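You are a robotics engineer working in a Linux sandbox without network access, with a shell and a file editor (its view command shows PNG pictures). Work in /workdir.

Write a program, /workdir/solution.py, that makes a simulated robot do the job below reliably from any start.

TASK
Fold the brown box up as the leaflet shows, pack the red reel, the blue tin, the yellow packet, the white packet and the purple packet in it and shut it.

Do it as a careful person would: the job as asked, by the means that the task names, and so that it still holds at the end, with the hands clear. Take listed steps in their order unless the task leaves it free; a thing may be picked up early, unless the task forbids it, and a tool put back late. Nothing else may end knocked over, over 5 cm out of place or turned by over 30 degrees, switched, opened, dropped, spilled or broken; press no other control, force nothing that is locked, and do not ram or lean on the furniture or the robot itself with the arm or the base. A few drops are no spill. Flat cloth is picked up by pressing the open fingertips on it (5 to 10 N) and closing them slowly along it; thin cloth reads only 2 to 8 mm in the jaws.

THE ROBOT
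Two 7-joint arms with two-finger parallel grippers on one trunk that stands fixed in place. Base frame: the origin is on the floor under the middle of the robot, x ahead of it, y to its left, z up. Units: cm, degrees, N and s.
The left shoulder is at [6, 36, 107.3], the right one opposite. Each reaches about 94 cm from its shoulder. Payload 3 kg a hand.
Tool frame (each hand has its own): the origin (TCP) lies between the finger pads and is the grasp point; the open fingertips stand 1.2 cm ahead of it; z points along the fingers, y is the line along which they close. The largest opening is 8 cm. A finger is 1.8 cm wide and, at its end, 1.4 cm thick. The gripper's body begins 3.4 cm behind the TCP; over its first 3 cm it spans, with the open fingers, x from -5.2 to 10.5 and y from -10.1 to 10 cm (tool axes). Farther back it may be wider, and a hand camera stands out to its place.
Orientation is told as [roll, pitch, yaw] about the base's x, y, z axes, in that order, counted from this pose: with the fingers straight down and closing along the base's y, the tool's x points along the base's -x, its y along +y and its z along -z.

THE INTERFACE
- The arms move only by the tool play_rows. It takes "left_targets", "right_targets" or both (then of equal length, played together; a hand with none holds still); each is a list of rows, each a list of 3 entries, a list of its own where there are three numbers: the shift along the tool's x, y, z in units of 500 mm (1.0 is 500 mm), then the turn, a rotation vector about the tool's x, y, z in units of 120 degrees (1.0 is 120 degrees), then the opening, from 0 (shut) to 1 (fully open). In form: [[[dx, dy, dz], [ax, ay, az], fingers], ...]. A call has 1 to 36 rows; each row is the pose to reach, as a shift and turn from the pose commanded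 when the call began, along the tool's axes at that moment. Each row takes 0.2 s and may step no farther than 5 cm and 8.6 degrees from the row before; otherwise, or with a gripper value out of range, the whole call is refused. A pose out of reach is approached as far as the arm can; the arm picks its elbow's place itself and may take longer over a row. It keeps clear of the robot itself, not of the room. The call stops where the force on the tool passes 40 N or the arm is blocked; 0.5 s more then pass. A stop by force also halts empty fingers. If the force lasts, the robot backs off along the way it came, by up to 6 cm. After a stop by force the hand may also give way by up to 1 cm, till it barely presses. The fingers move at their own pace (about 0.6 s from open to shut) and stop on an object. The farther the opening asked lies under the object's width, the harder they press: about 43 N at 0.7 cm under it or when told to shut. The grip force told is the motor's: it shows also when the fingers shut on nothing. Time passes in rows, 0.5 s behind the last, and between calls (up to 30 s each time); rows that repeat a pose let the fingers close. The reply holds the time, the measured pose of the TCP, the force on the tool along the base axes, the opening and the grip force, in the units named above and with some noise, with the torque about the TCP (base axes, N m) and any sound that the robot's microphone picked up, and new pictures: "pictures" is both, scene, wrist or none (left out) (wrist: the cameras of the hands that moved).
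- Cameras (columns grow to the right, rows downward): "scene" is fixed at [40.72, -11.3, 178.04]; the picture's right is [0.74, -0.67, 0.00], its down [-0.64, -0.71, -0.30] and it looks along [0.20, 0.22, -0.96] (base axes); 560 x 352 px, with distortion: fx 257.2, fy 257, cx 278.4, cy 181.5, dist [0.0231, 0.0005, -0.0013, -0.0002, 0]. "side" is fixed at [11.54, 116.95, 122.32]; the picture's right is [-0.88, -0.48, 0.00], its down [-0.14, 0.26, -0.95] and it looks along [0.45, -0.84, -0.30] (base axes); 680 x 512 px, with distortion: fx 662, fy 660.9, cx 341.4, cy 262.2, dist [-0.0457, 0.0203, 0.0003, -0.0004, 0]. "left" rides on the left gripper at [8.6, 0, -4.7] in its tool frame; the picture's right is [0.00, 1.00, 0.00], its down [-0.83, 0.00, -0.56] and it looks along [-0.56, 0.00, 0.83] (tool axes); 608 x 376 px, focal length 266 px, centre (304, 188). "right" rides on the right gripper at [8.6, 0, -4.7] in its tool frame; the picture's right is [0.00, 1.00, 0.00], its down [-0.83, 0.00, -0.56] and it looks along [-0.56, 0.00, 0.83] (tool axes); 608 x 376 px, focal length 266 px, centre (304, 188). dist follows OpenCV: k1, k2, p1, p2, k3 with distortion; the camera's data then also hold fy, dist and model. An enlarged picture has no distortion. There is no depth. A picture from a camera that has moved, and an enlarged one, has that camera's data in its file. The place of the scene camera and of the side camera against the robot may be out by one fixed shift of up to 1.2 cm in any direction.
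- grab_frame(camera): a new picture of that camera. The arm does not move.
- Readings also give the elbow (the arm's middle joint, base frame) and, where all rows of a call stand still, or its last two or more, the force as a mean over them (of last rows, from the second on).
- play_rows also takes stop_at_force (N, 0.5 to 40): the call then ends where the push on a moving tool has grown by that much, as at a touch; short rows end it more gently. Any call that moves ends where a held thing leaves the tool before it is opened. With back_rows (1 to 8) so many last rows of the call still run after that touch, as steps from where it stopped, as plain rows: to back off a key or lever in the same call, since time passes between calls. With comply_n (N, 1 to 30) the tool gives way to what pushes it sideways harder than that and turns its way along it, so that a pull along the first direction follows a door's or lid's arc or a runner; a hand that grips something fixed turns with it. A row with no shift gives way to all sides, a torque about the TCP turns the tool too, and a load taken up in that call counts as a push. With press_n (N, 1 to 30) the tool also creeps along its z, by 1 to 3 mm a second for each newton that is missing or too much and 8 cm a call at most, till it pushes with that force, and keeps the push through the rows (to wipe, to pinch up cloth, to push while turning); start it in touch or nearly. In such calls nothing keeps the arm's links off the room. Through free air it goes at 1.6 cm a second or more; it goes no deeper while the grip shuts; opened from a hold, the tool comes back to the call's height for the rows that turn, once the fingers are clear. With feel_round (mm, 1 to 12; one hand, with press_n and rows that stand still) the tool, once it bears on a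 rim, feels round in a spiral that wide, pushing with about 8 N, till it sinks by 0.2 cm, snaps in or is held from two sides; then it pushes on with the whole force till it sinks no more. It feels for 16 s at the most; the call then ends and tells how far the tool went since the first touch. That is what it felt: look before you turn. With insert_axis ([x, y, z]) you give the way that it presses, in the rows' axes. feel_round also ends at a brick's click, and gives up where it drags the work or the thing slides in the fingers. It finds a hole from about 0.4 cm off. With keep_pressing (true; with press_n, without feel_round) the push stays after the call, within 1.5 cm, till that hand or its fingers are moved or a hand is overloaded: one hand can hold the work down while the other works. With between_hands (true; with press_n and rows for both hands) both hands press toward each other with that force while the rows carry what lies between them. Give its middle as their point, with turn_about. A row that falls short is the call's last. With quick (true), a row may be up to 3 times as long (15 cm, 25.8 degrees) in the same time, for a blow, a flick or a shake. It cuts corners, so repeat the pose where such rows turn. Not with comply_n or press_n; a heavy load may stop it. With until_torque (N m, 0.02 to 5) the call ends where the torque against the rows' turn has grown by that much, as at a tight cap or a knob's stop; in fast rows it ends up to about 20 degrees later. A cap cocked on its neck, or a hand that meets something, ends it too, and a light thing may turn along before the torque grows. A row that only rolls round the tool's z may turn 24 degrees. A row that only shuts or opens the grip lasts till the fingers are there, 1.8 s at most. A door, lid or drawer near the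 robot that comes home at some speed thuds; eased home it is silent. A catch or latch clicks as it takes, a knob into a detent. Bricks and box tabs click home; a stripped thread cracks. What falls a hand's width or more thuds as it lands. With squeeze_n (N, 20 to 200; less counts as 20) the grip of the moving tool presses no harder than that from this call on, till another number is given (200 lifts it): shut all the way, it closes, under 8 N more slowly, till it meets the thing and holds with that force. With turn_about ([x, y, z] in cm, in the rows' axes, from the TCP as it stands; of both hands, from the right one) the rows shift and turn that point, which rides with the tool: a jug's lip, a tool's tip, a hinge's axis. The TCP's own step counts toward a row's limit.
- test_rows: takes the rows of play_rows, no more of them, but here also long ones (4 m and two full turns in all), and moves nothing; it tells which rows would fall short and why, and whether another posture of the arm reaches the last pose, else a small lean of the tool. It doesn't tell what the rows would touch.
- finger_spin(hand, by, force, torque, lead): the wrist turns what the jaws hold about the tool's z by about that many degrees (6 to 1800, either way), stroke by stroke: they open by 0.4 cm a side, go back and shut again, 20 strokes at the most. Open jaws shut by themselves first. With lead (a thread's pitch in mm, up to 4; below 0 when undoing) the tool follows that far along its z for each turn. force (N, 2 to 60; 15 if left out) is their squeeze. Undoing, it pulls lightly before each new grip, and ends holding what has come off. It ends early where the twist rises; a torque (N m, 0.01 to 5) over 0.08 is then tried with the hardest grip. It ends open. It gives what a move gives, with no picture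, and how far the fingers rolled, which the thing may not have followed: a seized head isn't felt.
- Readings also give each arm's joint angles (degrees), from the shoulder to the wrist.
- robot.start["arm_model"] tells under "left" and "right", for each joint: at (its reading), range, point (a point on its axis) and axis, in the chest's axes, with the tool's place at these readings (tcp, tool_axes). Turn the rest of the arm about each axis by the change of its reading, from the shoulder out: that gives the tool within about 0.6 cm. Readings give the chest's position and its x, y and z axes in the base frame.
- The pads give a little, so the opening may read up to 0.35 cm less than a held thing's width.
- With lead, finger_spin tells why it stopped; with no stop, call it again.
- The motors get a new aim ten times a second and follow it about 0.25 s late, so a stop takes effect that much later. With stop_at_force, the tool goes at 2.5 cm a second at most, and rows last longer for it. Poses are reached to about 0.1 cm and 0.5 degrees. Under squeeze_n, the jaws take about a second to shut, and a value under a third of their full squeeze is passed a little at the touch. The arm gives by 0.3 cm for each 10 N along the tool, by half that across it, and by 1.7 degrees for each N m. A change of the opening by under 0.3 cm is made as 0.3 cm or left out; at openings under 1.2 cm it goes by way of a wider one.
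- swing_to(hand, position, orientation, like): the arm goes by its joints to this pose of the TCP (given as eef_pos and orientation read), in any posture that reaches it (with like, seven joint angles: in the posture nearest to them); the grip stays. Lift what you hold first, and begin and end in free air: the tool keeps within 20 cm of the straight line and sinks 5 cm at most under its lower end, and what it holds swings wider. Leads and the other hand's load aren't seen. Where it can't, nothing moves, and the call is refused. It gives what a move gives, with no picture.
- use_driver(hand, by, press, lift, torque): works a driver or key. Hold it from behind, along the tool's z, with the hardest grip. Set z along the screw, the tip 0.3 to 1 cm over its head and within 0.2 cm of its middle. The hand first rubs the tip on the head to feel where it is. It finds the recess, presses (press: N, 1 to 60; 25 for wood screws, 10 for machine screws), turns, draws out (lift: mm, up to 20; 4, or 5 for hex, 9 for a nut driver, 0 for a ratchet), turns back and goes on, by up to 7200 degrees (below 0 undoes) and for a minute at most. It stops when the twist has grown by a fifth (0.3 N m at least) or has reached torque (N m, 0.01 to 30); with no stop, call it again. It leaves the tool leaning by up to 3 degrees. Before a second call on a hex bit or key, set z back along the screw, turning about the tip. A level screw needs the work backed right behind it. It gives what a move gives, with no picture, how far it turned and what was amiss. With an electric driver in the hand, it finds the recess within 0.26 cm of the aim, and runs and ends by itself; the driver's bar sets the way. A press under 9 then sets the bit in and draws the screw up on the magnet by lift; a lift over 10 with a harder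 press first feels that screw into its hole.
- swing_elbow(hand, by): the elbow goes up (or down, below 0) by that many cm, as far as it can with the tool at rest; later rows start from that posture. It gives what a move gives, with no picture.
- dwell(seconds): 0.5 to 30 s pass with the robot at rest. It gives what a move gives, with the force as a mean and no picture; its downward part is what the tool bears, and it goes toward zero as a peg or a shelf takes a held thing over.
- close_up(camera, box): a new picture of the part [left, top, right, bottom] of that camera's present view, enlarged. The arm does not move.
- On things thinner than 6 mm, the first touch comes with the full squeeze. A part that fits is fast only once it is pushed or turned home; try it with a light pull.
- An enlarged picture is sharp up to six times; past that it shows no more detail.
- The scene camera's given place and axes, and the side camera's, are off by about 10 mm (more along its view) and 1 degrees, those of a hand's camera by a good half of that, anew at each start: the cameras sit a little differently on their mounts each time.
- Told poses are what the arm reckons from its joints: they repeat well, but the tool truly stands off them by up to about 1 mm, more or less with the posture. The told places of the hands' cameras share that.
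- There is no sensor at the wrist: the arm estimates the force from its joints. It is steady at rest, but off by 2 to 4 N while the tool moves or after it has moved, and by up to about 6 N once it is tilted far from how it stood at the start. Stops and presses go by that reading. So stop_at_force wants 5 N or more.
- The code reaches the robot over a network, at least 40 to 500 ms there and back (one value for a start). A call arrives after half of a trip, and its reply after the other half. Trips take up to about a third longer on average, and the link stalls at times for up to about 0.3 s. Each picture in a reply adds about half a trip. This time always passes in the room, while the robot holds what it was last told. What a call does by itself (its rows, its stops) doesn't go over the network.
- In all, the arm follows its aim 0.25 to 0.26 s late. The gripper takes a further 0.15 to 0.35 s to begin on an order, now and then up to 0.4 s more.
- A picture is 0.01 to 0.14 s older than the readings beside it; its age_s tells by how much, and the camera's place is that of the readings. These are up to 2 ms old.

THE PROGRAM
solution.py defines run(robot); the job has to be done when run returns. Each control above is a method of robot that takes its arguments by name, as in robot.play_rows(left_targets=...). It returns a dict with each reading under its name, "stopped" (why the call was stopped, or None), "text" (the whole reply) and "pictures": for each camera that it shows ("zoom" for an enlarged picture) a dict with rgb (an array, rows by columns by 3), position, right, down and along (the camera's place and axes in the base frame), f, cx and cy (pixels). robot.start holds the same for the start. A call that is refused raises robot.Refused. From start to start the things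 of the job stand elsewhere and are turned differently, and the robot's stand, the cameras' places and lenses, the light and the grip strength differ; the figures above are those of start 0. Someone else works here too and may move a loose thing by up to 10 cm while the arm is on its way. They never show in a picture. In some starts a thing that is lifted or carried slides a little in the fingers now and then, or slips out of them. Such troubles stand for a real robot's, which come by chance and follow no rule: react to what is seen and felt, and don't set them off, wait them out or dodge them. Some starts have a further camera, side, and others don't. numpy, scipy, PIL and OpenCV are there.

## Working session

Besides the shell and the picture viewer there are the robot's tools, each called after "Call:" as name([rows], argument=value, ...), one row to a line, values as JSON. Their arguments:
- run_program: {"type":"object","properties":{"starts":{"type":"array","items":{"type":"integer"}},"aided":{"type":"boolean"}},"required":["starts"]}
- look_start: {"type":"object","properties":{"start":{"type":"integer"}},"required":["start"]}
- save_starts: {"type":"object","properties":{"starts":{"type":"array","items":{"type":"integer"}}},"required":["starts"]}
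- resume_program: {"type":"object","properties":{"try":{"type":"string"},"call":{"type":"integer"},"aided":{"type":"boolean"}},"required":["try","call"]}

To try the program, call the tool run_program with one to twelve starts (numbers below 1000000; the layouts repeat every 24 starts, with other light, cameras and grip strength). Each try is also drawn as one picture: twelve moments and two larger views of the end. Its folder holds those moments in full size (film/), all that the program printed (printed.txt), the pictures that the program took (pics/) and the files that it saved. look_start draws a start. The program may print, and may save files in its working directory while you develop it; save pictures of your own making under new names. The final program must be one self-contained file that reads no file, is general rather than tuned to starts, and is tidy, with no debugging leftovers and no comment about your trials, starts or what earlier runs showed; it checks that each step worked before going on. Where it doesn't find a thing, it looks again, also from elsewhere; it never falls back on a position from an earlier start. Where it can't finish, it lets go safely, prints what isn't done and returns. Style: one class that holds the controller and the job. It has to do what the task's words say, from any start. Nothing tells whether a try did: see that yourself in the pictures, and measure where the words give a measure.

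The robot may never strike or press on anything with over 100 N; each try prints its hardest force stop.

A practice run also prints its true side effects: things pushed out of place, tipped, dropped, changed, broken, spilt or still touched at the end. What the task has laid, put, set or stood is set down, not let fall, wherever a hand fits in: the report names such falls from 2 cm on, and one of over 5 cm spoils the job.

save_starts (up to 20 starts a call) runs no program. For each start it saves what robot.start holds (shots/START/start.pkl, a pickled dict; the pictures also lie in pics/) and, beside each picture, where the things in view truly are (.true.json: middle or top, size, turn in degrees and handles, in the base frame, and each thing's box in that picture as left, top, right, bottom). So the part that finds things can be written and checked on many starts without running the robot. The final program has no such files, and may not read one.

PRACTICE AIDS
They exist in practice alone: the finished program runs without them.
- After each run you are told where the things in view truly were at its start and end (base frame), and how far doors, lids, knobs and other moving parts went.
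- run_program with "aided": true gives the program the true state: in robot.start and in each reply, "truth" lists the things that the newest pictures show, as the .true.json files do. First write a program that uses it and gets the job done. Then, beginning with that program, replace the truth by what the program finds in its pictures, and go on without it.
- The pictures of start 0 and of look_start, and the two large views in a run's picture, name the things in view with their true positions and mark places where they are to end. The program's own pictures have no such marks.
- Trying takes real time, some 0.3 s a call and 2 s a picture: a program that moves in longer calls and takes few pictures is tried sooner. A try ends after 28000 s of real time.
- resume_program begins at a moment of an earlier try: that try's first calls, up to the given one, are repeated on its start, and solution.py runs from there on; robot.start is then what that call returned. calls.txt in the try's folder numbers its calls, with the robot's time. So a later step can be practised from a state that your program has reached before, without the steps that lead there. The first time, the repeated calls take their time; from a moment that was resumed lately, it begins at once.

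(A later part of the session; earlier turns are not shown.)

```bash
cd /workdir; wc -l dev/src/*.py; cat dev/src/10_head.py dev/src/20_motion.py
```

```text
  216 dev/src/10_head.py
  144 dev/src/20_motion.py
  197 dev/src/30_vision.py
   92 dev/src/35_items.py
  234 dev/src/40_layout.py
  217 dev/src/50_fold.py
   89 dev/src/60_pack.py
   67 dev/src/90_job.py
 1256 total
"""Folds the mailer box, packs five small things into it and shuts it.

Lengths are in cm and angles in degrees. The box frame has its origin on the table under the
middle of the box's floor, +y toward the lid and +x toward the robot once the blank is laid out.
A pose is a tuple (TCP position, tool axes, opening) in the base frame; None in a waypoint keeps
that entry as it is.
"""
from contextlib import suppress
from functools import partial

import cv2
import numpy as np
from scipy import ndimage
from scipy.optimize import least_squares
from scipy.spatial.transform import Rotation

X, Y, Z = np.eye(3)
DOWN = np.diag([-1.0, 1.0, -1.0])
HANDS = {"left": 1, "right": -1}

# Points of the tool: between the fingertips, their edge away from the camera, and toward it.
TIP, TOE, HEEL = (0, 0, 1.2), (-0.9, 0, 1.2), (0.9, 0, 1.2)
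FINGER = 1.18

# Colours as (log red/green, log blue/green): the table's own, the others relative to it.
TABLE = (-0.18, -0.2)
CARD = (0.38, -0.12)

# Things to pack: colour, length, width, height, round.
ITEMS = {
    "yellow packet": ((0.37, -1.0), 7.0, 3.8, 1.8, False),
    "purple packet": ((0.48, 0.65), 7.8, 3.4, 1.8, False),
    "white packet": ((0.21, 0.13), 6.4, 5.0, 1.7, False),
    "red reel": ((1.0, 0.15), 5.2, 5.2, 1.9, True),
    "blue tin": ((-0.1, 0.55), 5.3, 5.3, 1.9, True),
}

# Where each thing goes in the box, and along which axis the fingers close on it there.
SLOTS = {
    "yellow packet": ((5.1, -2.8), X),
    "purple packet": ((-5.3, -2.8), X),
    "white packet": ((0, -1.7), Y),
    "red reel": ((-4.2, 4.2), X),
    "blue tin": ((4.2, 4.2), X),
}

THICK = 0.3
MIDDLE = (0, 7.4, 0)
# The working place of the box: its floor's middle lies this far in from the edge, at this y.
INSET, LATERAL = 4.5, 2.0
CELL = 0.25


def vec(*values):
    return np.array(values, float)


def unit(v):
    return np.asarray(v, float) / np.linalg.norm(v)


def sin(angle):
    return np.sin(np.radians(angle))


def cos(angle):
    return np.cos(np.radians(angle))


def wrap(angle, period=360):
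    return (angle + period / 2) % period - period / 2


def heading(v):
    return np.degrees(np.arctan2(v[1], v[0]))


def level(angle):
    return vec(cos(angle), sin(angle), 0)


def raised(out, angle):
    """The level direction `out`, swung up by an angle."""
    return cos(angle) * out + sin(angle) * Z


def sweep(start, end, step=8):
    return np.linspace(start, end, int(abs(end - start) / step) + 2)[1:]


def turn(axis, angle):
    return Rotation.from_rotvec(unit(axis) * angle, degrees=True).as_matrix()


def aim(camera, lean=0, toward=None):
    """Tool axes with the fingers down, the camera on the given side and the wrist leaning."""
    x = unit(camera)
    upright = np.column_stack([x, np.cross(x, Z), -Z])
    return turn(np.cross(Z, x if toward is None else toward), lean) @ upright


def attitude(hand, axes):
    """Tool axes as (lean about x, lean about y, yaw), the yaw within that hand's range."""
    axis = np.cross(Z, -axes[:, 2])
    size = max(np.linalg.norm(axis), 1e-9)
    lean = axis / size * np.degrees(np.arctan2(size, -axes[2, 2]))
    upright = Rotation.from_rotvec(-lean, degrees=True).as_matrix() @ axes @ DOWN
    middle = -75 * HANDS[hand]
    return vec(*lean[:2], middle + wrap(heading(upright[:, 0]) - middle))


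def blend(hand, start, end, share):
    """The pose part of the way between two poses."""
    first, last = attitude(hand, start[1]), attitude(hand, end[1])
    *lean, yaw = first + share * (last - first)
    axes = Rotation.from_rotvec([*lean, 0], degrees=True).as_matrix() @ turn(Z, yaw) @ DOWN
    return start[0] + share * (end[0] - start[0]), axes, start[2] + share * (end[2] - start[2])


def largest(mask):
    """The largest connected part of a mask."""
    labels, _ = ndimage.label(mask)
    return mask & (labels == np.bincount(labels[mask], minlength=1).argmax())


def blank_panels():
    """The blank's panels as name: (parent, hinge point, direction from the hinge, outline)."""
    def across(*rows):
        return [(x, y) for x, y in rows] + [(-x, y) for x, y in rows[::-1]]

    panels = {
        "floor": (None, None, None, across((10.15, -8.65), (10.15, 8.65))),
        "front": ("floor", (0, -8.65), -Y, across((10.3, -8.65), (10.3, -13.96))),
        "rim": ("front", (0, -13.96), -Y, across((9.9, -13.96), (9.9, -14.63))),
        "inner": ("rim", (0, -14.63), -Y, across((9.9, -14.63), (9.55, -19.7))),
        "back": ("floor", (0, 8.65), Y, across((10.15, 8.65), (10.15, 13.95))),
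        "lid": ("back", (0, 13.95), Y, across((9.75, 13.95), (9.75, 30.25))),
        "flap": ("lid", (0, 30.25), Y, across((9.25, 30.25), (8.05, 34.8))),
    }
    side = [(10.15, -8.35), (15.45, -8.35), (15.45, 8.35), (10.15, 8.35)]
    ear = [(10.45, 8.31), (15.25, 8.31), (15.25, 12.4), (14.25, 14.25), (10.45, 14.25)]
    tab = [(4.0, -19.7), (7.2, -19.7), (7.2, -20.0), (4.0, -20.0)]
    wing = [(9.75, 14.7), (10.5, 14.85), (11.5, 15.45), (12.4, 16.4), (13.4, 18.0),
            (14.2, 19.6), (14.2, 27.95), (9.75, 29.65)]
    for end, sx in (("near", 1), ("far", -1)):
        panels[f"{end} side"] = ("floor", (10.15 * sx, 0), sx * X, np.array(side) * (sx, 1))
        panels[f"{end} tab"] = ("inner", (0, -19.7), -Y, np.array(tab) * (sx, 1))
        panels[f"{end} wing"] = ("lid", (9.7 * sx, 0), sx * X, np.array(wing) * (sx, 1))
        for wall, sy in (("front", -1), ("back", 1)):
            panels[f"{end} {wall} ear"] = (f"{end} side", (0, 8.31 * sy), sy * Y,
                                           np.array(ear) * (sx, sy))
    return panels


PANELS = blank_panels()


def solids(angles):
    """The corners of each panel in the box frame, with its hinges at the given angles."""
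    frames, corners = {}, {}
    for name, (parent, hinge, out, outline) in PANELS.items():
        axes, origin = frames.get(parent, (np.eye(3), np.zeros(3)))
        if angles.get(name):
            pivot = vec(*hinge, THICK / 2)
            fold = turn(np.cross(out, Z), angles[name])
            axes, origin = axes @ fold, origin + axes @ (pivot - fold @ pivot)
        frames[name] = axes, origin
        flat = np.array([(x, y, z) for z in (0, THICK) for x, y in outline])
        corners[name] = flat @ axes.T + origin
    return corners


class BoxPacker:
    """The controller and the job."""

    def __init__(self, robot):
        self.robot = robot
        self.reading = robot.start
        self.arms = robot.start["arm_model"]
        self.heard = ""
        self.carrying = False
        self.goal = {hand: (*self.measured(hand), robot.start[f"{hand}_width"]) for hand in HANDS}
        self.mounts = {camera: np.zeros(6) for camera in ("scene", *HANDS)}
        self.tints = {camera: vec(*TABLE) for camera in self.mounts}
        self.table = None
        self.edge = None
        self.ground = None
        self.leaflet = None
        self.box = None
        self.angles = {}
        self.items = {}

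    # ---------------------------------------------------------------- frames

    def box_axes(self):
        return turn(Z, self.box[2])

    def to_base(self, points, box=None, table=None):
        x, y, yaw = self.box if box is None else box
        return np.asarray(points) @ turn(Z, yaw).T + (x, y, self.table if table is None else table)

    def to_box(self, points):
        return (np.asarray(points) - (*self.box[:2], self.table)) @ self.box_axes()

    def overhang(self, y):
        """The x of the table's edge in the box frame, at that y."""
        return (self.edge - self.box[0] + y * sin(self.box[2])) / cos(self.box[2])

    def pose(self, point, axes, opening=None, at=TIP):
        """The pose that puts the tool's point `at` on a point of the box frame."""
        return self.to_base(np.asarray(point) - axes @ at), self.box_axes() @ axes, opening

    def measured(self, hand):
        angles = Rotation.from_euler("xyz", self.reading[f"{hand}_orientation"], degrees=True)
        return vec(*self.reading[f"{hand}_eef_pos"]), angles.as_matrix() @ DOWN


    # ---------------------------------------------------------------- moving

    def call(self, control, **arguments):
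        reply = getattr(self.robot, control)(**arguments)
        self.reading = {**self.reading, **reply}
        self.heard += reply["text"]
        return reply

    def wait(self, seconds):
        self.call("dwell", seconds=seconds)

    def plan_rows(self, paths, step):
        """Splits the hands' waypoints into rows, which slow down toward the last waypoint."""
        now, rows = {hand: self.goal[hand] for hand in paths}, []
        count = max(map(len, paths.values()))
        for index in range(count):
            aims = {hand: tuple(old if new is None else new
                                for new, old in zip(path[min(index, len(path) - 1)], now[hand]))
                    for hand, path in paths.items()}
            way = max(np.linalg.norm(aims[h][0] - now[h][0]) for h in paths)
            twist = max(np.linalg.norm(attitude(h, aims[h][1]) - attitude(h, now[h][1]))
                        for h in paths)
            parts = max(1, int(np.ceil(max(way / step, twist / 7.5) - 1e-6)))
            tail = [0.0]
            if index == count - 1 and way / parts > 1:
                for stride in (0.25, 0.55, 1.0, 1.6, 2.4):
                    if stride < way / parts and tail[-1] * way + stride < way - 0.3:
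                        tail.append(tail[-1] + stride / way)
            steady = np.linspace(0, 1 - tail[-1], int(np.ceil(parts * (1 - tail[-1]))) + 1)
            for share in (*steady[1:-1], *(1 - np.array(tail[::-1]))):
                rows.append({hand: blend(hand, now[hand], aims[hand], share) for hand in paths})
            now = aims
        return rows

    def relative(self, hand, pose):
        """A pose as a row of play_rows."""
        position, axes, _ = self.goal[hand]
        twist = Rotation.from_matrix(axes.T @ pose[1]).as_rotvec(degrees=True)
        return [((pose[0] - position) @ axes / 50).tolist(), (twist / 120).tolist(),
                float(np.clip(pose[2] / 8, 0, 1))]

    def move(self, paths, step=3.0, hold=0, **options):
        """Takes the hands through their waypoints together; tells if a touch ended it early."""
        rows = self.plan_rows(paths, step)
        rows += rows[-1:] * hold
        for first in range(0, len(rows), 36):
            batch = rows[first:first + 36]
            targets = {f"{hand}_targets": [self.relative(hand, row[hand]) for row in batch]
                       for hand in paths}
            reply = self.call("play_rows", **targets, **options)
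            self.goal.update(batch[-1])
            short = "out of reach" in reply["text"]
            if not (short or reply["stopped"]):
                continue
            for hand in paths:
                self.goal[hand] = (*self.measured(hand), self.goal[hand][2])
            if "held thing" in reply["text"] and not short:
                if self.carrying:
                    raise RuntimeError("the thing slipped out of the fingers")
                for hand in paths:
                    self.goal[hand] = (*self.measured(hand), reply[f"{hand}_width"])
                return self.move({hand: [rows[-1][hand]] for hand in paths}, step, hold, **options)
            if short or "stop_at_force" not in options:
                raise RuntimeError("a pose is out of reach" if short else "a hand was stopped")
            return True
        return False

    def go(self, hand, *poses, **options):
        return self.move({hand: poses}, **options)

    def grip(self, hand, opening, **options):
        self.go(hand, (None, None, opening), hold=4, **options)

    def above(self, pose, height=12):
        """The pose, lifted so that its TCP is at least that high over the table."""
        return vec(*pose[0][:2], max(pose[0][2], self.table + height)), pose[1], pose[2]

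    def lift(self, *hands, height=12, step=3.0):
        self.move({hand: [self.above(self.goal[hand], height)] for hand in hands}, step)

    def travel(self, height=12, **poses):
        """Takes the hands up, round by their own sides, and down to the poses."""
        paths = {}
        for hand, pose in poses.items():
            start, end = self.above(self.goal[hand], height), self.above(pose, height)
            middle, side = blend(hand, start, end, 0.5), HANDS[hand]
            if np.linalg.norm(attitude(hand, start[1]) - attitude(hand, end[1])) > 40:
                middle[0][1] += side * np.clip(17 - side * (middle[0][1] - self.box[1]), 0, 13)
            paths[hand] = [start, middle, end]
            if self.elbow_angle(hand, self.reading[f"{hand}_joint angles"]) < -10:
                self.go(hand, start)
                self.spread_elbow(hand)
        self.move(paths, step=4)
        for hand in poses:
            self.spread_elbow(hand)
        lower = {hand: [pose] for hand, pose in poses.items() if pose[0][2] < self.table + height}
        if lower:
            self.move(lower)

    # ---------------------------------------------------------------- the arms' posture

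    def shoulder(self, hand):
        return np.add(self.reading["chest position"], self.arms[hand]["point"][0])

    def linkage(self, hand, joints):
        """The TCP, the tool's axes and the joints' places at the given joint angles."""
        arm = self.arms[hand]
        axes, origin, points = np.eye(3), vec(*self.reading["chest position"]), []
        for axis, point, change in zip(arm["axis"], np.array(arm["point"]),
                                       np.subtract(joints, arm["at"])):
            points.append(axes @ point + origin)
            bend = turn(axis, change)
            axes, origin = axes @ bend, origin + axes @ (point - bend @ point)
        return axes @ arm["tcp"] + origin, axes @ np.transpose(arm["tool_axes"]), points

    def elbow_angle(self, hand, joints):
        """How far the elbow is swung outward from straight up."""
        _, shoulder, _, elbow, wrist, *_ = self.linkage(hand, joints)[2]
        along, upper = unit(wrist - shoulder), elbow - shoulder
        left = unit(np.cross(Z, along))
        return HANDS[hand] * heading((upper @ np.cross(along, left), upper @ left))

    def spread_elbow(self, hand):
        """Swings the elbow outward, where the arms stay out of each other's way."""
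        joints = vec(*self.reading[f"{hand}_joint angles"])
        if 12 < self.elbow_angle(hand, joints) < 55 and joints[1] > 0:
            return
        position, axes = self.measured(hand)

        def misses(trial):
            tcp, tool, _ = self.linkage(hand, trial)
            twist = Rotation.from_matrix(tool @ axes.T).as_rotvec(degrees=True)
            return [*(tcp - position), *(twist / 2), (self.elbow_angle(hand, trial) - 30) / 10]

        low, high = np.transpose(self.arms[hand]["range"])
        seed = np.clip([-40, 40, 70, joints[3], -45, *joints[5:]], low + 6, high - 6)
        like = least_squares(misses, seed, bounds=(low + 5, high - 5), max_nfev=40).x
        try:
            self.call("swing_to", hand=hand, position=position.tolist(), like=like.tolist(),
                      orientation=self.reading[f"{hand}_orientation"])
        except self.robot.Refused:
            return
        self.goal[hand] = (*self.measured(hand), self.goal[hand][2])
```

```bash
cd /workdir; cat dev/src/30_vision.py dev/src/35_items.py
```

```text
    # ---------------------------------------------------------------- pictures

    def develop(self, camera, picture):
        """Adds to a picture its colours relative to the table's."""
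        rgb = cv2.GaussianBlur(picture["rgb"].astype(np.float32), (0, 0), 0.7)
        log = np.log(rgb + 6)
        chroma = log[..., [0, 2]] - log[..., [1]]
        sample = chroma[::3, ::3][log[::3, ::3, 1] > 3.8]
        tint = self.tints[camera]
        for radius in (0.13, 0.1, 0.07, 0.05):
            near = sample[np.linalg.norm(sample - tint, axis=1) < radius]
            if len(near) > 0.02 * len(sample):
                tint = np.median(near, axis=0)
        self.tints[camera] = tint
        chroma = (chroma - tint).astype(np.float32)
        warmth = rgb[..., 0] - np.exp(tint[0] - tint[1] + 0.05) * rgb[..., 2]
        card = (np.linalg.norm(chroma - CARD, axis=2) < 0.14) & (log[..., 1] > 3.0)
        colours = [thing[0] for thing in ITEMS.values()] + [np.multiply(CARD, k) for k in (0, 0.5, 1)]
        kind = np.argmin([np.sum((chroma - colour) ** 2, axis=2) for colour in colours], axis=0)
        picture = dict(picture, camera=camera, chroma=chroma, kind=kind,
                       warmth=warmth.astype(np.float32), card=card.astype(np.float32),
                       axes=np.column_stack([picture[k] for k in ("right", "down", "along")]))
        picture["hidden"] = self.silhouette(picture, self.fingers(camera)) > 0
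        picture["card"][picture["hidden"]] = np.nan
        return picture

    def fingers(self, camera):
        """The corners of the fingers that a camera has before it."""
        if camera not in HANDS:
            return []
        (position, axes), half = self.measured(camera), self.reading[f"{camera}_width"] / 2
        finger = np.array([(x, half + y, z) for x in (-1.3, 1.3)
                           for y, z in ((-0.4, 1.6), (1.7, 1.6), (3, -0.6), (3, -3), (-0.4, -3))])
        return [finger * (1, side, 1) @ axes.T + position for side in (1, -1)]

    def snap(self, *cameras):
        return [self.develop(camera, self.call("grab_frame", camera=camera)["pictures"][camera])
                for camera in cameras]

    def project(self, picture, points, mount=None):
        mount = self.mounts[picture["camera"]] if mount is None else mount
        tilt = Rotation.from_rotvec(mount[3:], degrees=True).as_matrix()
        local = ((points - picture["position"]) @ picture["axes"] - mount[:3]) @ tilt
        depth = np.maximum(local[..., 2], 1.0)
        x, y = local[..., 0] / depth, local[..., 1] / depth
        if picture.get("dist") is not None:
            k1, k2, p1, p2, k3 = picture["dist"]
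            r = x * x + y * y
            gain = 1 + k1 * r + k2 * r ** 2 + k3 * r ** 3
            x, y = (x * gain + 2 * p1 * x * y + p2 * (r + 2 * x * x),
                    y * gain + p1 * (r + 2 * y * y) + 2 * p2 * x * y)
        return np.stack([picture["cx"] + picture["f"] * x,
                         picture["cy"] + picture.get("fy", picture["f"]) * y], axis=-1)

    @staticmethod
    def sample(image, pixels, outside=np.nan):
        return cv2.remap(image, pixels.astype(np.float32), None, cv2.INTER_LINEAR,
                         borderValue=(outside,) * 4)

    def top_view(self, picture, image, grid, height, outside=np.nan):
        """An image of the picture as it lies on a level plane, at the grid's points."""
        points = np.dstack([grid, np.full(grid.shape[:2], height)])
        return self.sample(image, self.project(picture, points), outside)

    @staticmethod
    def grid(x0=25, x1=120, y0=-85, y1=85, cell=CELL):
        return np.dstack(np.meshgrid(np.arange(x0, x1, cell), np.arange(y0, y1, cell),
                                     indexing="ij"))

    def silhouette(self, picture, bodies):
        mask = np.zeros(picture["card"].shape, np.uint8)
        for corners in bodies:
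            hull = cv2.convexHull(np.int32(np.clip(self.project(picture, corners), -3e3, 3e3) * 8))
            cv2.fillConvexPoly(mask, hull, 1, shift=3)
        return mask.astype(np.float32)

    # ---------------------------------------------------------------- finding the box

    def outline(self, picture, trusted, reach):
        """Points on the box's outline, with their normals and places as found in the picture."""
        bodies = solids(self.angles)
        mask = self.silhouette(picture, [self.to_base(c) for c in bodies.values()])
        points, normals = [], []
        for name in trusted:
            pixels = self.project(picture, self.to_base(bodies[name]))
            hull = cv2.convexHull(pixels.astype(np.float32), returnPoints=False).ravel()
            for a, b in zip(hull, np.roll(hull, -1)):
                along = pixels[b] - pixels[a]
                count = int(min(np.linalg.norm(along), 400) / 4)
                normal = unit((along[1], -along[0])) if count else None
                for share in (np.arange(count) + 0.5) / max(count, 1):
                    points.append(bodies[name][a] + share * (bodies[name][b] - bodies[name][a]))
                    normals.append(normal)
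        if not points:
            return np.zeros((0, 3)), np.zeros((0, 2)), np.zeros((0, 2))
        points, normals = np.array(points), np.array(normals)
        pixels = self.project(picture, self.to_base(points))
        steps = np.arange(-reach - 4, reach + 4.1, 0.5)
        rays = pixels[:, None] + steps[:, None] * normals[:, None]
        free = self.sample(mask, rays[:, (steps >= 2) & (steps <= 6)]).max(axis=1) < 0.5
        slope = -np.gradient(ndimage.gaussian_filter1d(self.sample(picture["warmth"], rays), 1.5),
                             axis=1)
        card = self.sample(picture["card"], rays)
        fits = (card[:, :-16] + card[:, 2:-14] > 1) & (card[:, 14:-2] + card[:, 16:] < 1)
        score = np.nan_to_num(slope[:, 8:-8] * fits)
        best = score.argmax(axis=1) + 8
        rows = np.arange(len(points))
        before, peak, after = (slope[rows, best + k] for k in (-1, 0, 1))
        keep = free & (score.max(axis=1) > 1) & (peak >= before) & (peak > after)
        shift = 0.25 * (after - before)[keep] / (2 * peak - before - after)[keep]
        found = pixels[keep] + (steps[best[keep]] + shift)[:, None] * normals[keep]
        return points[keep], normals[keep], found

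    def fit_box(self, pictures, trusted, reaches=(12, 6, 3), calibrate=False):
        """Fits the box's place to its outline; returns how many points agree with the fit.

        To calibrate, the table's height and the cameras' places on their mounts are fitted too.
        """
        cameras = sorted({p["camera"] for p in pictures}) if calibrate else []
        spread = np.ravel([[1.0] * 6 if c == "scene" else [0.5] * 6 for c in cameras])

        def misses(values):
            mounts = {**self.mounts, **dict(zip(cameras, values[4:].reshape(-1, 6)))}
            table = values[3] if calibrate else self.table
            out = [np.sum(normals * (self.project(p, self.to_base(points, values[:3], table),
                                                  mounts[p["camera"]]) - found), axis=1)
                   for p, (points, normals, found) in zip(pictures, marks)]
            return np.concatenate([*out, 0.5 * values[4:] / spread])

        for reach in reaches:
            marks = [self.outline(p, trusted, reach) for p in pictures]
            if sum(len(m[0]) for m in marks) < 20:
                return 0
            start = np.concatenate([self.box, [self.table] * calibrate,
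                                    *(self.mounts[c] for c in cameras)])
            result = least_squares(misses, start, loss="cauchy", f_scale=reach / 5, max_nfev=25)
            self.box = result.x[:3]
            if calibrate:
                self.table = result.x[3]
                self.mounts.update(zip(cameras, result.x[4:].reshape(-1, 6)))
        return int(np.sum(np.abs(result.fun) < 1.0))

    def search_box(self, pictures):
        """Finds the box roughly after it has been pushed some way."""
        grid, margin, options = self.grid(cell=1), 14, []
        seen = [np.pad(np.nan_to_num(self.top_view(p, p["card"], grid, self.table) - 0.4), margin)
                for p in pictures]
        for twist in range(-40, 41, 4):
            box = self.box + (0, 0, twist)
            bodies = [self.to_base(corners, box) for corners in solids(self.angles).values()]
            score = sum(cv2.matchTemplate(
                view, self.top_view(p, self.silhouette(p, bodies), grid, self.table, 0), cv2.TM_CCORR)
                for p, view in zip(pictures, seen))
            shift = np.subtract(np.unravel_index(score.argmax(), score.shape), margin)
            options.append((score.max(), box + (*shift, 0)))
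        self.box = max(options, key=lambda option: option[0])[1]

    def spot_blank(self, picture):
        """Finds the flat blank, and by its size the table's height, without any first guess."""
        cell, plane = 0.5, self.reading["chest position"][2] - 30
        grid, depth = self.grid(10, 130, -80, 80, cell), picture["position"][2] - plane
        seen = ndimage.binary_opening(self.top_view(picture, picture["card"], grid, plane, 0) > 0.5)
        blob = ndimage.binary_fill_holes(largest(ndimage.binary_closing(seen)))
        if not blob.any():
            return False
        model_grid = self.grid(-16, 16, -21, 36, cell)
        model = np.zeros(model_grid.shape[:2], np.uint8)
        for *_, outline in PANELS.values():
            cv2.fillConvexPoly(model, np.int32((outline - model_grid[0, 0])[:, ::-1] / cell * 8),
                               1, shift=3)
        shape = model_grid[ndimage.binary_erosion(model) > 0]
        scale = np.sqrt((len(shape) + model.sum()) / 2 / blob.sum())
        middle, below = grid[blob].mean(axis=0), picture["position"][:2]

        def overlap(yaw):
            points = middle + (shape - shape.mean(axis=0)) @ turn(Z, yaw)[:2, :2].T / scale
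            return ndimage.map_coordinates(blob, ((points - grid[0, 0]) / cell).T, order=0).mean()

        yaw = max(range(360), key=overlap)
        origin = below + (middle - below) * scale - turn(Z, yaw)[:2, :2] @ shape.mean(axis=0)
        self.box, self.table = vec(*origin, yaw), picture["position"][2] - depth * scale
        return overlap(yaw) > 0.9 and 0.6 < scale < 1.8

    def find_edge(self, pictures):
        """The x of the table's near edge."""
        grid, starts = self.grid(25, 75, -50, 50), []
        for picture in pictures:
            off = np.linalg.norm(self.top_view(picture, picture["chroma"], grid, self.table), axis=2)
            green = ndimage.binary_opening(off < 0.12, np.ones((9, 1)))
            first = green.argmax(axis=0)
            columns = np.flatnonzero(first > 4)
            columns = columns[np.isfinite(off[first[columns] - 4, columns])]
            starts.extend(grid[first[columns], columns, 0] - CELL / 2)
        starts = np.array(starts)
        support = np.abs(starts[:, None] - starts) < 0.4
        return float(starts[support[support.sum(axis=1).argmax()]].mean())


    # ---------------------------------------------------------------- finding the things

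    @staticmethod
    def covers(name, place, points, grow=0):
        """Which of the points a thing covers when it lies at (x, y, yaw)."""
        _, length, width, _, is_round = ITEMS[name]
        local = np.abs((points - place[:2]) @ turn(Z, place[2])[:2, :2])
        if is_round:
            return np.linalg.norm(local, axis=-1) < length / 2 + grow
        return (local[..., 0] < length / 2 + grow) & (local[..., 1] < width / 2 + grow)

    def likeness(self, name, pictures, grid, bottom):
        """How much each point of the grid looks like the thing, at its foot and at its top."""
        total, weights = 0, 1e-9
        for picture in pictures:
            kind = picture["kind"]
            image = np.where(kind == list(ITEMS).index(name), 1.0, 0.45 * (kind < len(ITEMS)))
            image = np.where(picture["hidden"], np.nan, image).astype(np.float32)
            view = np.minimum(*(self.top_view(picture, image, grid, bottom + height)
                                for height in (0, ITEMS[name][3])))
            offset = np.dstack([grid, np.full(view.shape, bottom)]) - picture["position"]
            weight = np.isfinite(view) / np.sum(offset ** 2, axis=2)
            total, weights = total + weight * np.nan_to_num(view), weights + weight
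        return (total / weights).astype(np.float32)

    def match(self, name, pictures, grid, allowed, bottom=0, step=15):
        """The thing's best place (x, y, yaw) on the allowed part of a grid, and its score."""
        cell = grid[1, 0, 0] - grid[0, 0, 0]
        reach = cell * np.ceil(5.5 / cell)
        around = self.grid(-reach, reach + cell / 2, -reach, reach + cell / 2, cell)
        likeness = cv2.GaussianBlur(self.likeness(name, pictures, grid, self.table + bottom),
                                    (0, 0), 0.3 / cell)
        best = (-1, None)
        for yaw in range(0, 1 if ITEMS[name][4] else 180, step):
            inside = self.covers(name, (0, 0, yaw), around)
            ring = self.covers(name, (0, 0, yaw), around, 1) & ~inside
            score = allowed * cv2.filter2D(likeness, -1, inside / inside.sum() - ring / ring.sum())
            if score.max() > best[0]:
                best = score.max(), vec(*grid[np.unravel_index(score.argmax(), score.shape)], yaw)
        return best

    def find_items(self, names, pictures):
        """Looks for the named things all over the table, the surest ones first."""
        grid = self.grid()
        allowed = self.ground & (grid[..., 0] > self.edge)
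        for name in set(self.items) - set(names):
            allowed &= ~self.covers(name, self.items[name], grid, 1)
        names = list(names)
        for name in names:
            self.items.pop(name, None)
        while names:
            found = {name: self.match(name, pictures, grid, allowed) for name in names}
            name = max(names, key=lambda n: found[n][0])
            if found[name][0] < 0.25:
                return
            self.items[name] = found[name][1]
            allowed &= ~self.covers(name, self.items[name], grid, 1)
            names.remove(name)

    def refine_item(self, name, pictures, radius=3, bottom=0):
        """Measures a thing's place again, near where it was; tells whether it is there."""
        x, y, _ = self.items[name]
        grid = self.grid(x - radius - 6, x + radius + 6, y - radius - 6, y + radius + 6, 0.1)
        allowed = np.linalg.norm(grid - (x, y), axis=2) < radius
        score, place = self.match(name, pictures, grid, allowed, bottom, step=2)
        if score > 0.3:
            self.items[name] = place
        return score > 0.3

    def map_table(self, pictures):
        """Maps where the table's top is, and where the leaflet stands on it."""
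        grid = self.grid()
        green = np.zeros(grid.shape[:2], bool)
        for picture in pictures:
            off = np.linalg.norm(self.top_view(picture, picture["chroma"], grid, self.table), axis=2)
            green |= ndimage.binary_opening(off < 0.1, iterations=3)
        top = (green | self.shadow([self.box], grid, 1.5)) & (grid[..., 0] > self.edge)
        top = cv2.morphologyEx(top.astype(np.uint8), cv2.MORPH_CLOSE, np.ones((37, 37))) > 0
        self.ground = largest(top)
        span = self.ground[grid[:, 0, 0] < self.edge + 25].mean(axis=0) > 0.15
        behind = ~self.ground & span & (grid[..., 0] > self.edge + 25)
        self.leaflet = largest(ndimage.binary_opening(behind, np.ones((25, 25))))

    def shadow(self, boxes, grid, grow=0, height=0):
        """Which points of a grid lie under panels of that height, with the box at any place given."""
        cell, mask = grid[1, 0, 0] - grid[0, 0, 0], np.zeros(grid.shape[:2], np.uint8)
        for corners in solids(self.angles).values():
            for box in boxes if corners[:, 2].max() > height else ():
                cells = (self.to_base(corners, box)[:, :2] - grid[0, 0])[:, ::-1] / cell
                cv2.fillConvexPoly(mask, cv2.convexHull(np.int32(cells * 8)), 1, shift=3)
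        return ndimage.distance_transform_edt(mask == 0) * cell <= grow
```

```bash
cd /workdir; cat dev/src/40_layout.py
```

```text
    # ---------------------------------------------------------------- looking about

    def park(self, *hands):
        """Takes hands out to the sides, from where their cameras overlook the table."""
        height = self.reading["chest position"][2] - 5
        self.move({hand: [(vec(*self.goal[hand][0][:2], max(self.goal[hand][0][2], height)), None, None),
                          (vec(34, 58 * HANDS[hand], height), aim(vec(-1, -0.6 * HANDS[hand], 0)), 8)]
                   for hand in hands}, step=4)
        for hand in hands:
            self.spread_elbow(hand)

    def survey(self):
        """Finds the blank, the table and the things, and calibrates the cameras on the blank."""
        self.park(*HANDS)
        pictures = self.snap("scene", *HANDS)
        if not self.spot_blank(pictures[0]):
            self.go("left", (vec(60, 5, self.goal["left"][0][2] + 25), aim(-X, -30), 8))
            if not self.spot_blank(self.snap("left")[0]):
                raise RuntimeError("the blank is nowhere to be seen")
            self.park("left")
        middle = np.clip(self.to_base(MIDDLE), (55, -10, 0), (68, 8, np.inf))
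        for dx, dy, height, camera, lean in ((0, 21, 26, 90, 0), (2, 22, 22, 60, -8),
                                             (-6, 19, 20, 135, 16), (-10, 22, 24, 180, -18)):
            with suppress(RuntimeError):
                self.move({hand: [(middle + (dx, side * dy, height),
                                   aim(level(side * camera), lean), 8)]
                           for hand, side in HANDS.items()}, step=4)
            pictures += self.snap(*HANDS)
        if self.fit_box(pictures, PANELS, (30, 20, 10, 5, 3, 3), calibrate=True) < 300:
            raise RuntimeError("the blank's outline can't be made out")
        self.edge = self.find_edge(pictures[3:7])
        self.map_table(pictures)
        self.find_items(ITEMS, pictures)
        for name in ITEMS:
            if name not in self.items:
                self.search_item(name)

    def search_item(self, name):
        """Looks for a thing from one place after another."""
        for x, y, camera in ((0, 0, 0), (25, 35, 180), (8, 42, 90), (22, 26, 90)):
            if y:
                self.travel(**{hand: (vec(min(self.edge + x, 72), side * y, self.table + 24),
                                      aim(level(side * camera)), 8) for hand, side in HANDS.items()})
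            else:
                self.park(*HANDS)
            self.find_items([name], self.snap("scene", *HANDS))
            if name in self.items:
                return
        raise RuntimeError(f"the {name} is nowhere to be seen")

    def look(self):
        """Takes the hands to either end of the box, and finds the box again in their pictures."""
        middle = self.to_base(MIDDLE)
        self.travel(**{hand: (middle + (2, 23 * side, 22), aim(side * Y), 8)
                       for hand, side in HANDS.items()})
        pictures = self.snap("scene", *HANDS)
        trusted = self.trusted()
        if self.fit_box(pictures, trusted, (20, 10, 5, 3)) < 40:
            self.search_box(pictures)
            if self.fit_box(pictures, trusted, (20, 10, 5, 3)) < 30:
                raise RuntimeError("the box can't be made out")
        return pictures

    def trusted(self):
        """The panels that lie flat or are locked upright."""
        names = []
        for name, (parent, *_) in PANELS.items():
            if self.angles.get(name, 0) in (0, 90) and (parent is None or parent in names):
                names.append(name)
        return names

    # ---------------------------------------------------------------- dragging the blank

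    def route(self):
        """The box's way to its working place, where it overhangs the edge, as legs of places."""
        twist = wrap(120 - self.box[2]) + 60
        count = max(1, int(np.ceil(abs(twist) / 45)))
        stops = [vec(*self.to_base(MIDDLE)[:2], self.box[2])]
        stops += [vec(self.edge + (INSET if leg == count else 8), LATERAL - MIDDLE[1],
                      self.box[2] + twist * leg / count) for leg in range(1, count + 1)]
        return [[place - turn(Z, place[2]) @ MIDDLE
                 for place in np.linspace(start, start + 1.05 * (end - start), 9)]
                for start, end in zip(stops, stops[1:])]

    def drag(self, places):
        """Presses on the card with both hands and draws it through the places."""
        spots = [(x, y, THICK) for x in range(-6, 5, 2) for y in range(17, 28, 2)]
        spots += [(x, -8.3, 5.6) if self.angles.get("front") else (x, -17, THICK) for x in (-4, 0, 4)]
        if not self.angles:
            spots += [(x, y, THICK) for x in range(-13, 14, 2) for y in range(-12, 13, 2)]
        spots = np.array(spots, float)
        tracks = np.array([self.to_base(spots, place) for place in places])
        middle = np.mean([self.to_base(MIDDLE, place) for place in places], axis=0)
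        chosen = {}
        for hand, side in HANDS.items():
            reach = np.linalg.norm((tracks - self.shoulder(hand))[..., :2], axis=2).max(axis=0)
            offset = tracks.mean(axis=0) - middle
            merit = -abs(side * offset[:, 1] - 16) - 0.5 * abs(offset[:, 0] - 1)
            usable = (tracks[..., 0].min(axis=0) > self.edge + 3) & (reach < 77)
            chosen[hand] = spots[np.argmax(merit - 100 * ~usable)]
        apart = (chosen["left"] - chosen["right"]) * (1, 1, 0)

        def pressing(hand, depth):
            return self.pose(chosen[hand] - depth * Z, aim(HANDS[hand] * apart), 0)

        self.travel(**{hand: pressing(hand, -1) for hand in HANDS})
        self.move({hand: [pressing(hand, 0.45)] for hand in HANDS}, step=0.4, hold=1)
        paths = {hand: [] for hand in HANDS}
        for self.box in places:
            for hand in HANDS:
                paths[hand].append(pressing(hand, 0.45))
        self.move(paths, step=0.9, hold=1)
        self.lift(*HANDS)

    def lay_out(self):
        """Brings the box to its working place."""
        for _ in range(10):
            askew = max(abs(self.overhang(y) - INSET) for y in (-20, 35))
            if askew < 0.9 and cos(self.box[2]) < -0.9 and abs(self.box[1] - LATERAL) < 2:
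                return
            route = self.route()
            swept = self.shadow([place for leg in route for place in leg], self.grid(cell=1), 5)
            for name in self.by_nearness():
                if self.under(name, swept):
                    self.stow(name, swept | self.work_area())
            self.drag(route[0])
            self.look()
        raise RuntimeError("the box can't be drawn to the table's edge")

    # ---------------------------------------------------------------- sliding the things

    def hand_for(self, name):
        return "left" if self.items[name][1] > -3 else "right"

    def by_nearness(self):
        """The things, those that are farthest from the middle of the table first."""
        return sorted(self.items, key=lambda name: -abs(self.items[name][1]))

    def under(self, name, area):
        """Whether a thing's middle lies in an area, given on a grid of 1 cm."""
        row, column = np.round(self.items[name][:2] - self.grid()[0, 0]).astype(int)
        return area[row, column]

    def work_area(self):
        """Where a thing's middle may not lie while the hands work on the box."""
        x, y = np.moveaxis(self.grid(cell=1) - (self.edge + INSET, LATERAL), 2, 0)
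        return ((-41 < y) & (y < 25) & (x < 21)) | ((-27 < y) & (y < 8)) | ((-48 < y) & (y < 35) & (x < 8))

    def clearances(self, name):
        """For each point of the table, how far a thing there would be from all that matters."""
        grid, step = self.grid(cell=1), int(1 / CELL)
        others = np.zeros(grid.shape[:2], bool)
        for other in set(self.items) - {name}:
            others |= self.covers(other, self.items[other], grid)
        free = {"rim": self.ground[::step, ::step], "leaflet": ~self.leaflet[::step, ::step],
                "box": ~self.shadow([self.box], grid), "others": ~others,
                "walls": ~self.shadow([self.box], grid, height=4)}
        gaps = {key: ndimage.distance_transform_edt(mask) for key, mask in free.items()}
        gaps["shoulder"] = np.linalg.norm(grid - self.shoulder(self.hand_for(name))[:2], axis=2)
        return gaps

    def handy(self, name, spare=0):
        """Where on the table a thing can be gripped from above."""
        gaps = self.clearances(name)
        return ((gaps["shoulder"] < 77 - spare) & (gaps["leaflet"] > 10 + spare)
                & (gaps["walls"] > 9 + spare) & (gaps["box"] > 2 + spare) & (gaps["others"] > 5 + spare) & (gaps["rim"] > 2 + 2 * spare))

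    def way_out(self, name, taken):
        """The shortest way past all else to a handy place outside the taken area."""
        gaps = self.clearances(name)
        cost = 1 + sum(np.maximum(5.5 - gaps[key], 0) ** 2 for key in ("rim", "box", "others"))
        cost += np.maximum(8 - gaps["leaflet"], 0) + np.maximum(gaps["shoulder"] - 82, 0)
        distance = np.where(self.handy(name, 2.5) & ~ndimage.binary_dilation(taken, iterations=2),
                            0, np.inf)
        plus = ndimage.generate_binary_structure(2, 1)
        for _ in range(80):
            distance = np.minimum.reduce([distance, ndimage.minimum_filter(distance, 3) + 1.4 * cost,
                                          ndimage.minimum_filter(distance, footprint=plus) + cost])
        origin = self.grid()[0, 0]
        cells = [np.round(self.items[name][:2] - origin).astype(int)]
        if np.isinf(distance[tuple(cells[0])]):
            raise RuntimeError(f"there is no room for the {name}")
        while distance[tuple(cells[-1])] > 0:
            row, column = cells[-1]
            near = distance[row - 1:row + 2, column - 1:column + 2]
            cells.append(cells[-1] + np.unravel_index(near.argmin(), near.shape) - 1)
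        way = ndimage.uniform_filter1d(np.array(cells, float), 3, axis=0, mode="nearest")
        return self.items[name][:2] + way - way[0]

    def home_in(self, name, hand, pose, bottom=0):
        """Hovers over a thing till it lies where the hand's camera last saw it."""
        for _ in range(5):
            expected = self.items[name].copy()
            hover = pose(self.items[name])
            self.travel(10, **{hand: self.above(hover, 10)})
            if not self.refine_item(name, self.snap(hand), 12, bottom):
                return False
            if np.linalg.norm((self.items[name] - expected)[:2]) < 1.5:
                return True
        return False

    def slide(self, name, hand, plan, bottom=0):
        """Presses a fingertip on a thing and draws it along the planned way, if it is there."""
        def on_top(place, depth=0.35):
            inward = self.shoulder(hand)[:2] - place[:2]
            reach = np.linalg.norm(inward)
            point = vec(*(place[:2] + inward / reach * np.clip(reach - 85, 0, 1.2)),
                        self.table + bottom + ITEMS[name][3] - depth)
            axes = aim(-X, lean, vec(*inward, 0))
            return point - axes @ (HEEL if lean else TIP), axes, 0

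        farthest = np.linalg.norm(plan() - self.shoulder(hand)[:2], axis=1).max()
        lean = np.clip(2.6 * (farthest - 74), 0, 31)
        if not self.home_in(name, hand, on_top, bottom):
            return self.search_item(name)
        way = plan()
        self.go(hand, on_top(way[0], -1))
        self.go(hand, on_top(way[0]), step=0.3, hold=1)
        self.go(hand, *map(on_top, way), step=1.5, hold=1)
        self.lift(hand, height=10)
        self.items[name][:2] = way[-1]
        if not self.refine_item(name, self.snap(hand), 12, bottom):
            self.search_item(name)

    def stow(self, name, taken):
        """Slides a thing out of the taken area, to where it can be picked up."""
        for _ in range(4):
            if self.under(name, self.handy(name) & ~taken):
                return
            hand = self.hand_for(name)
            self.park(*(set(HANDS) - {hand}))
            self.slide(name, hand, partial(self.way_out, name, taken))
        raise RuntimeError(f"the {name} can't be slid out of the way")
```

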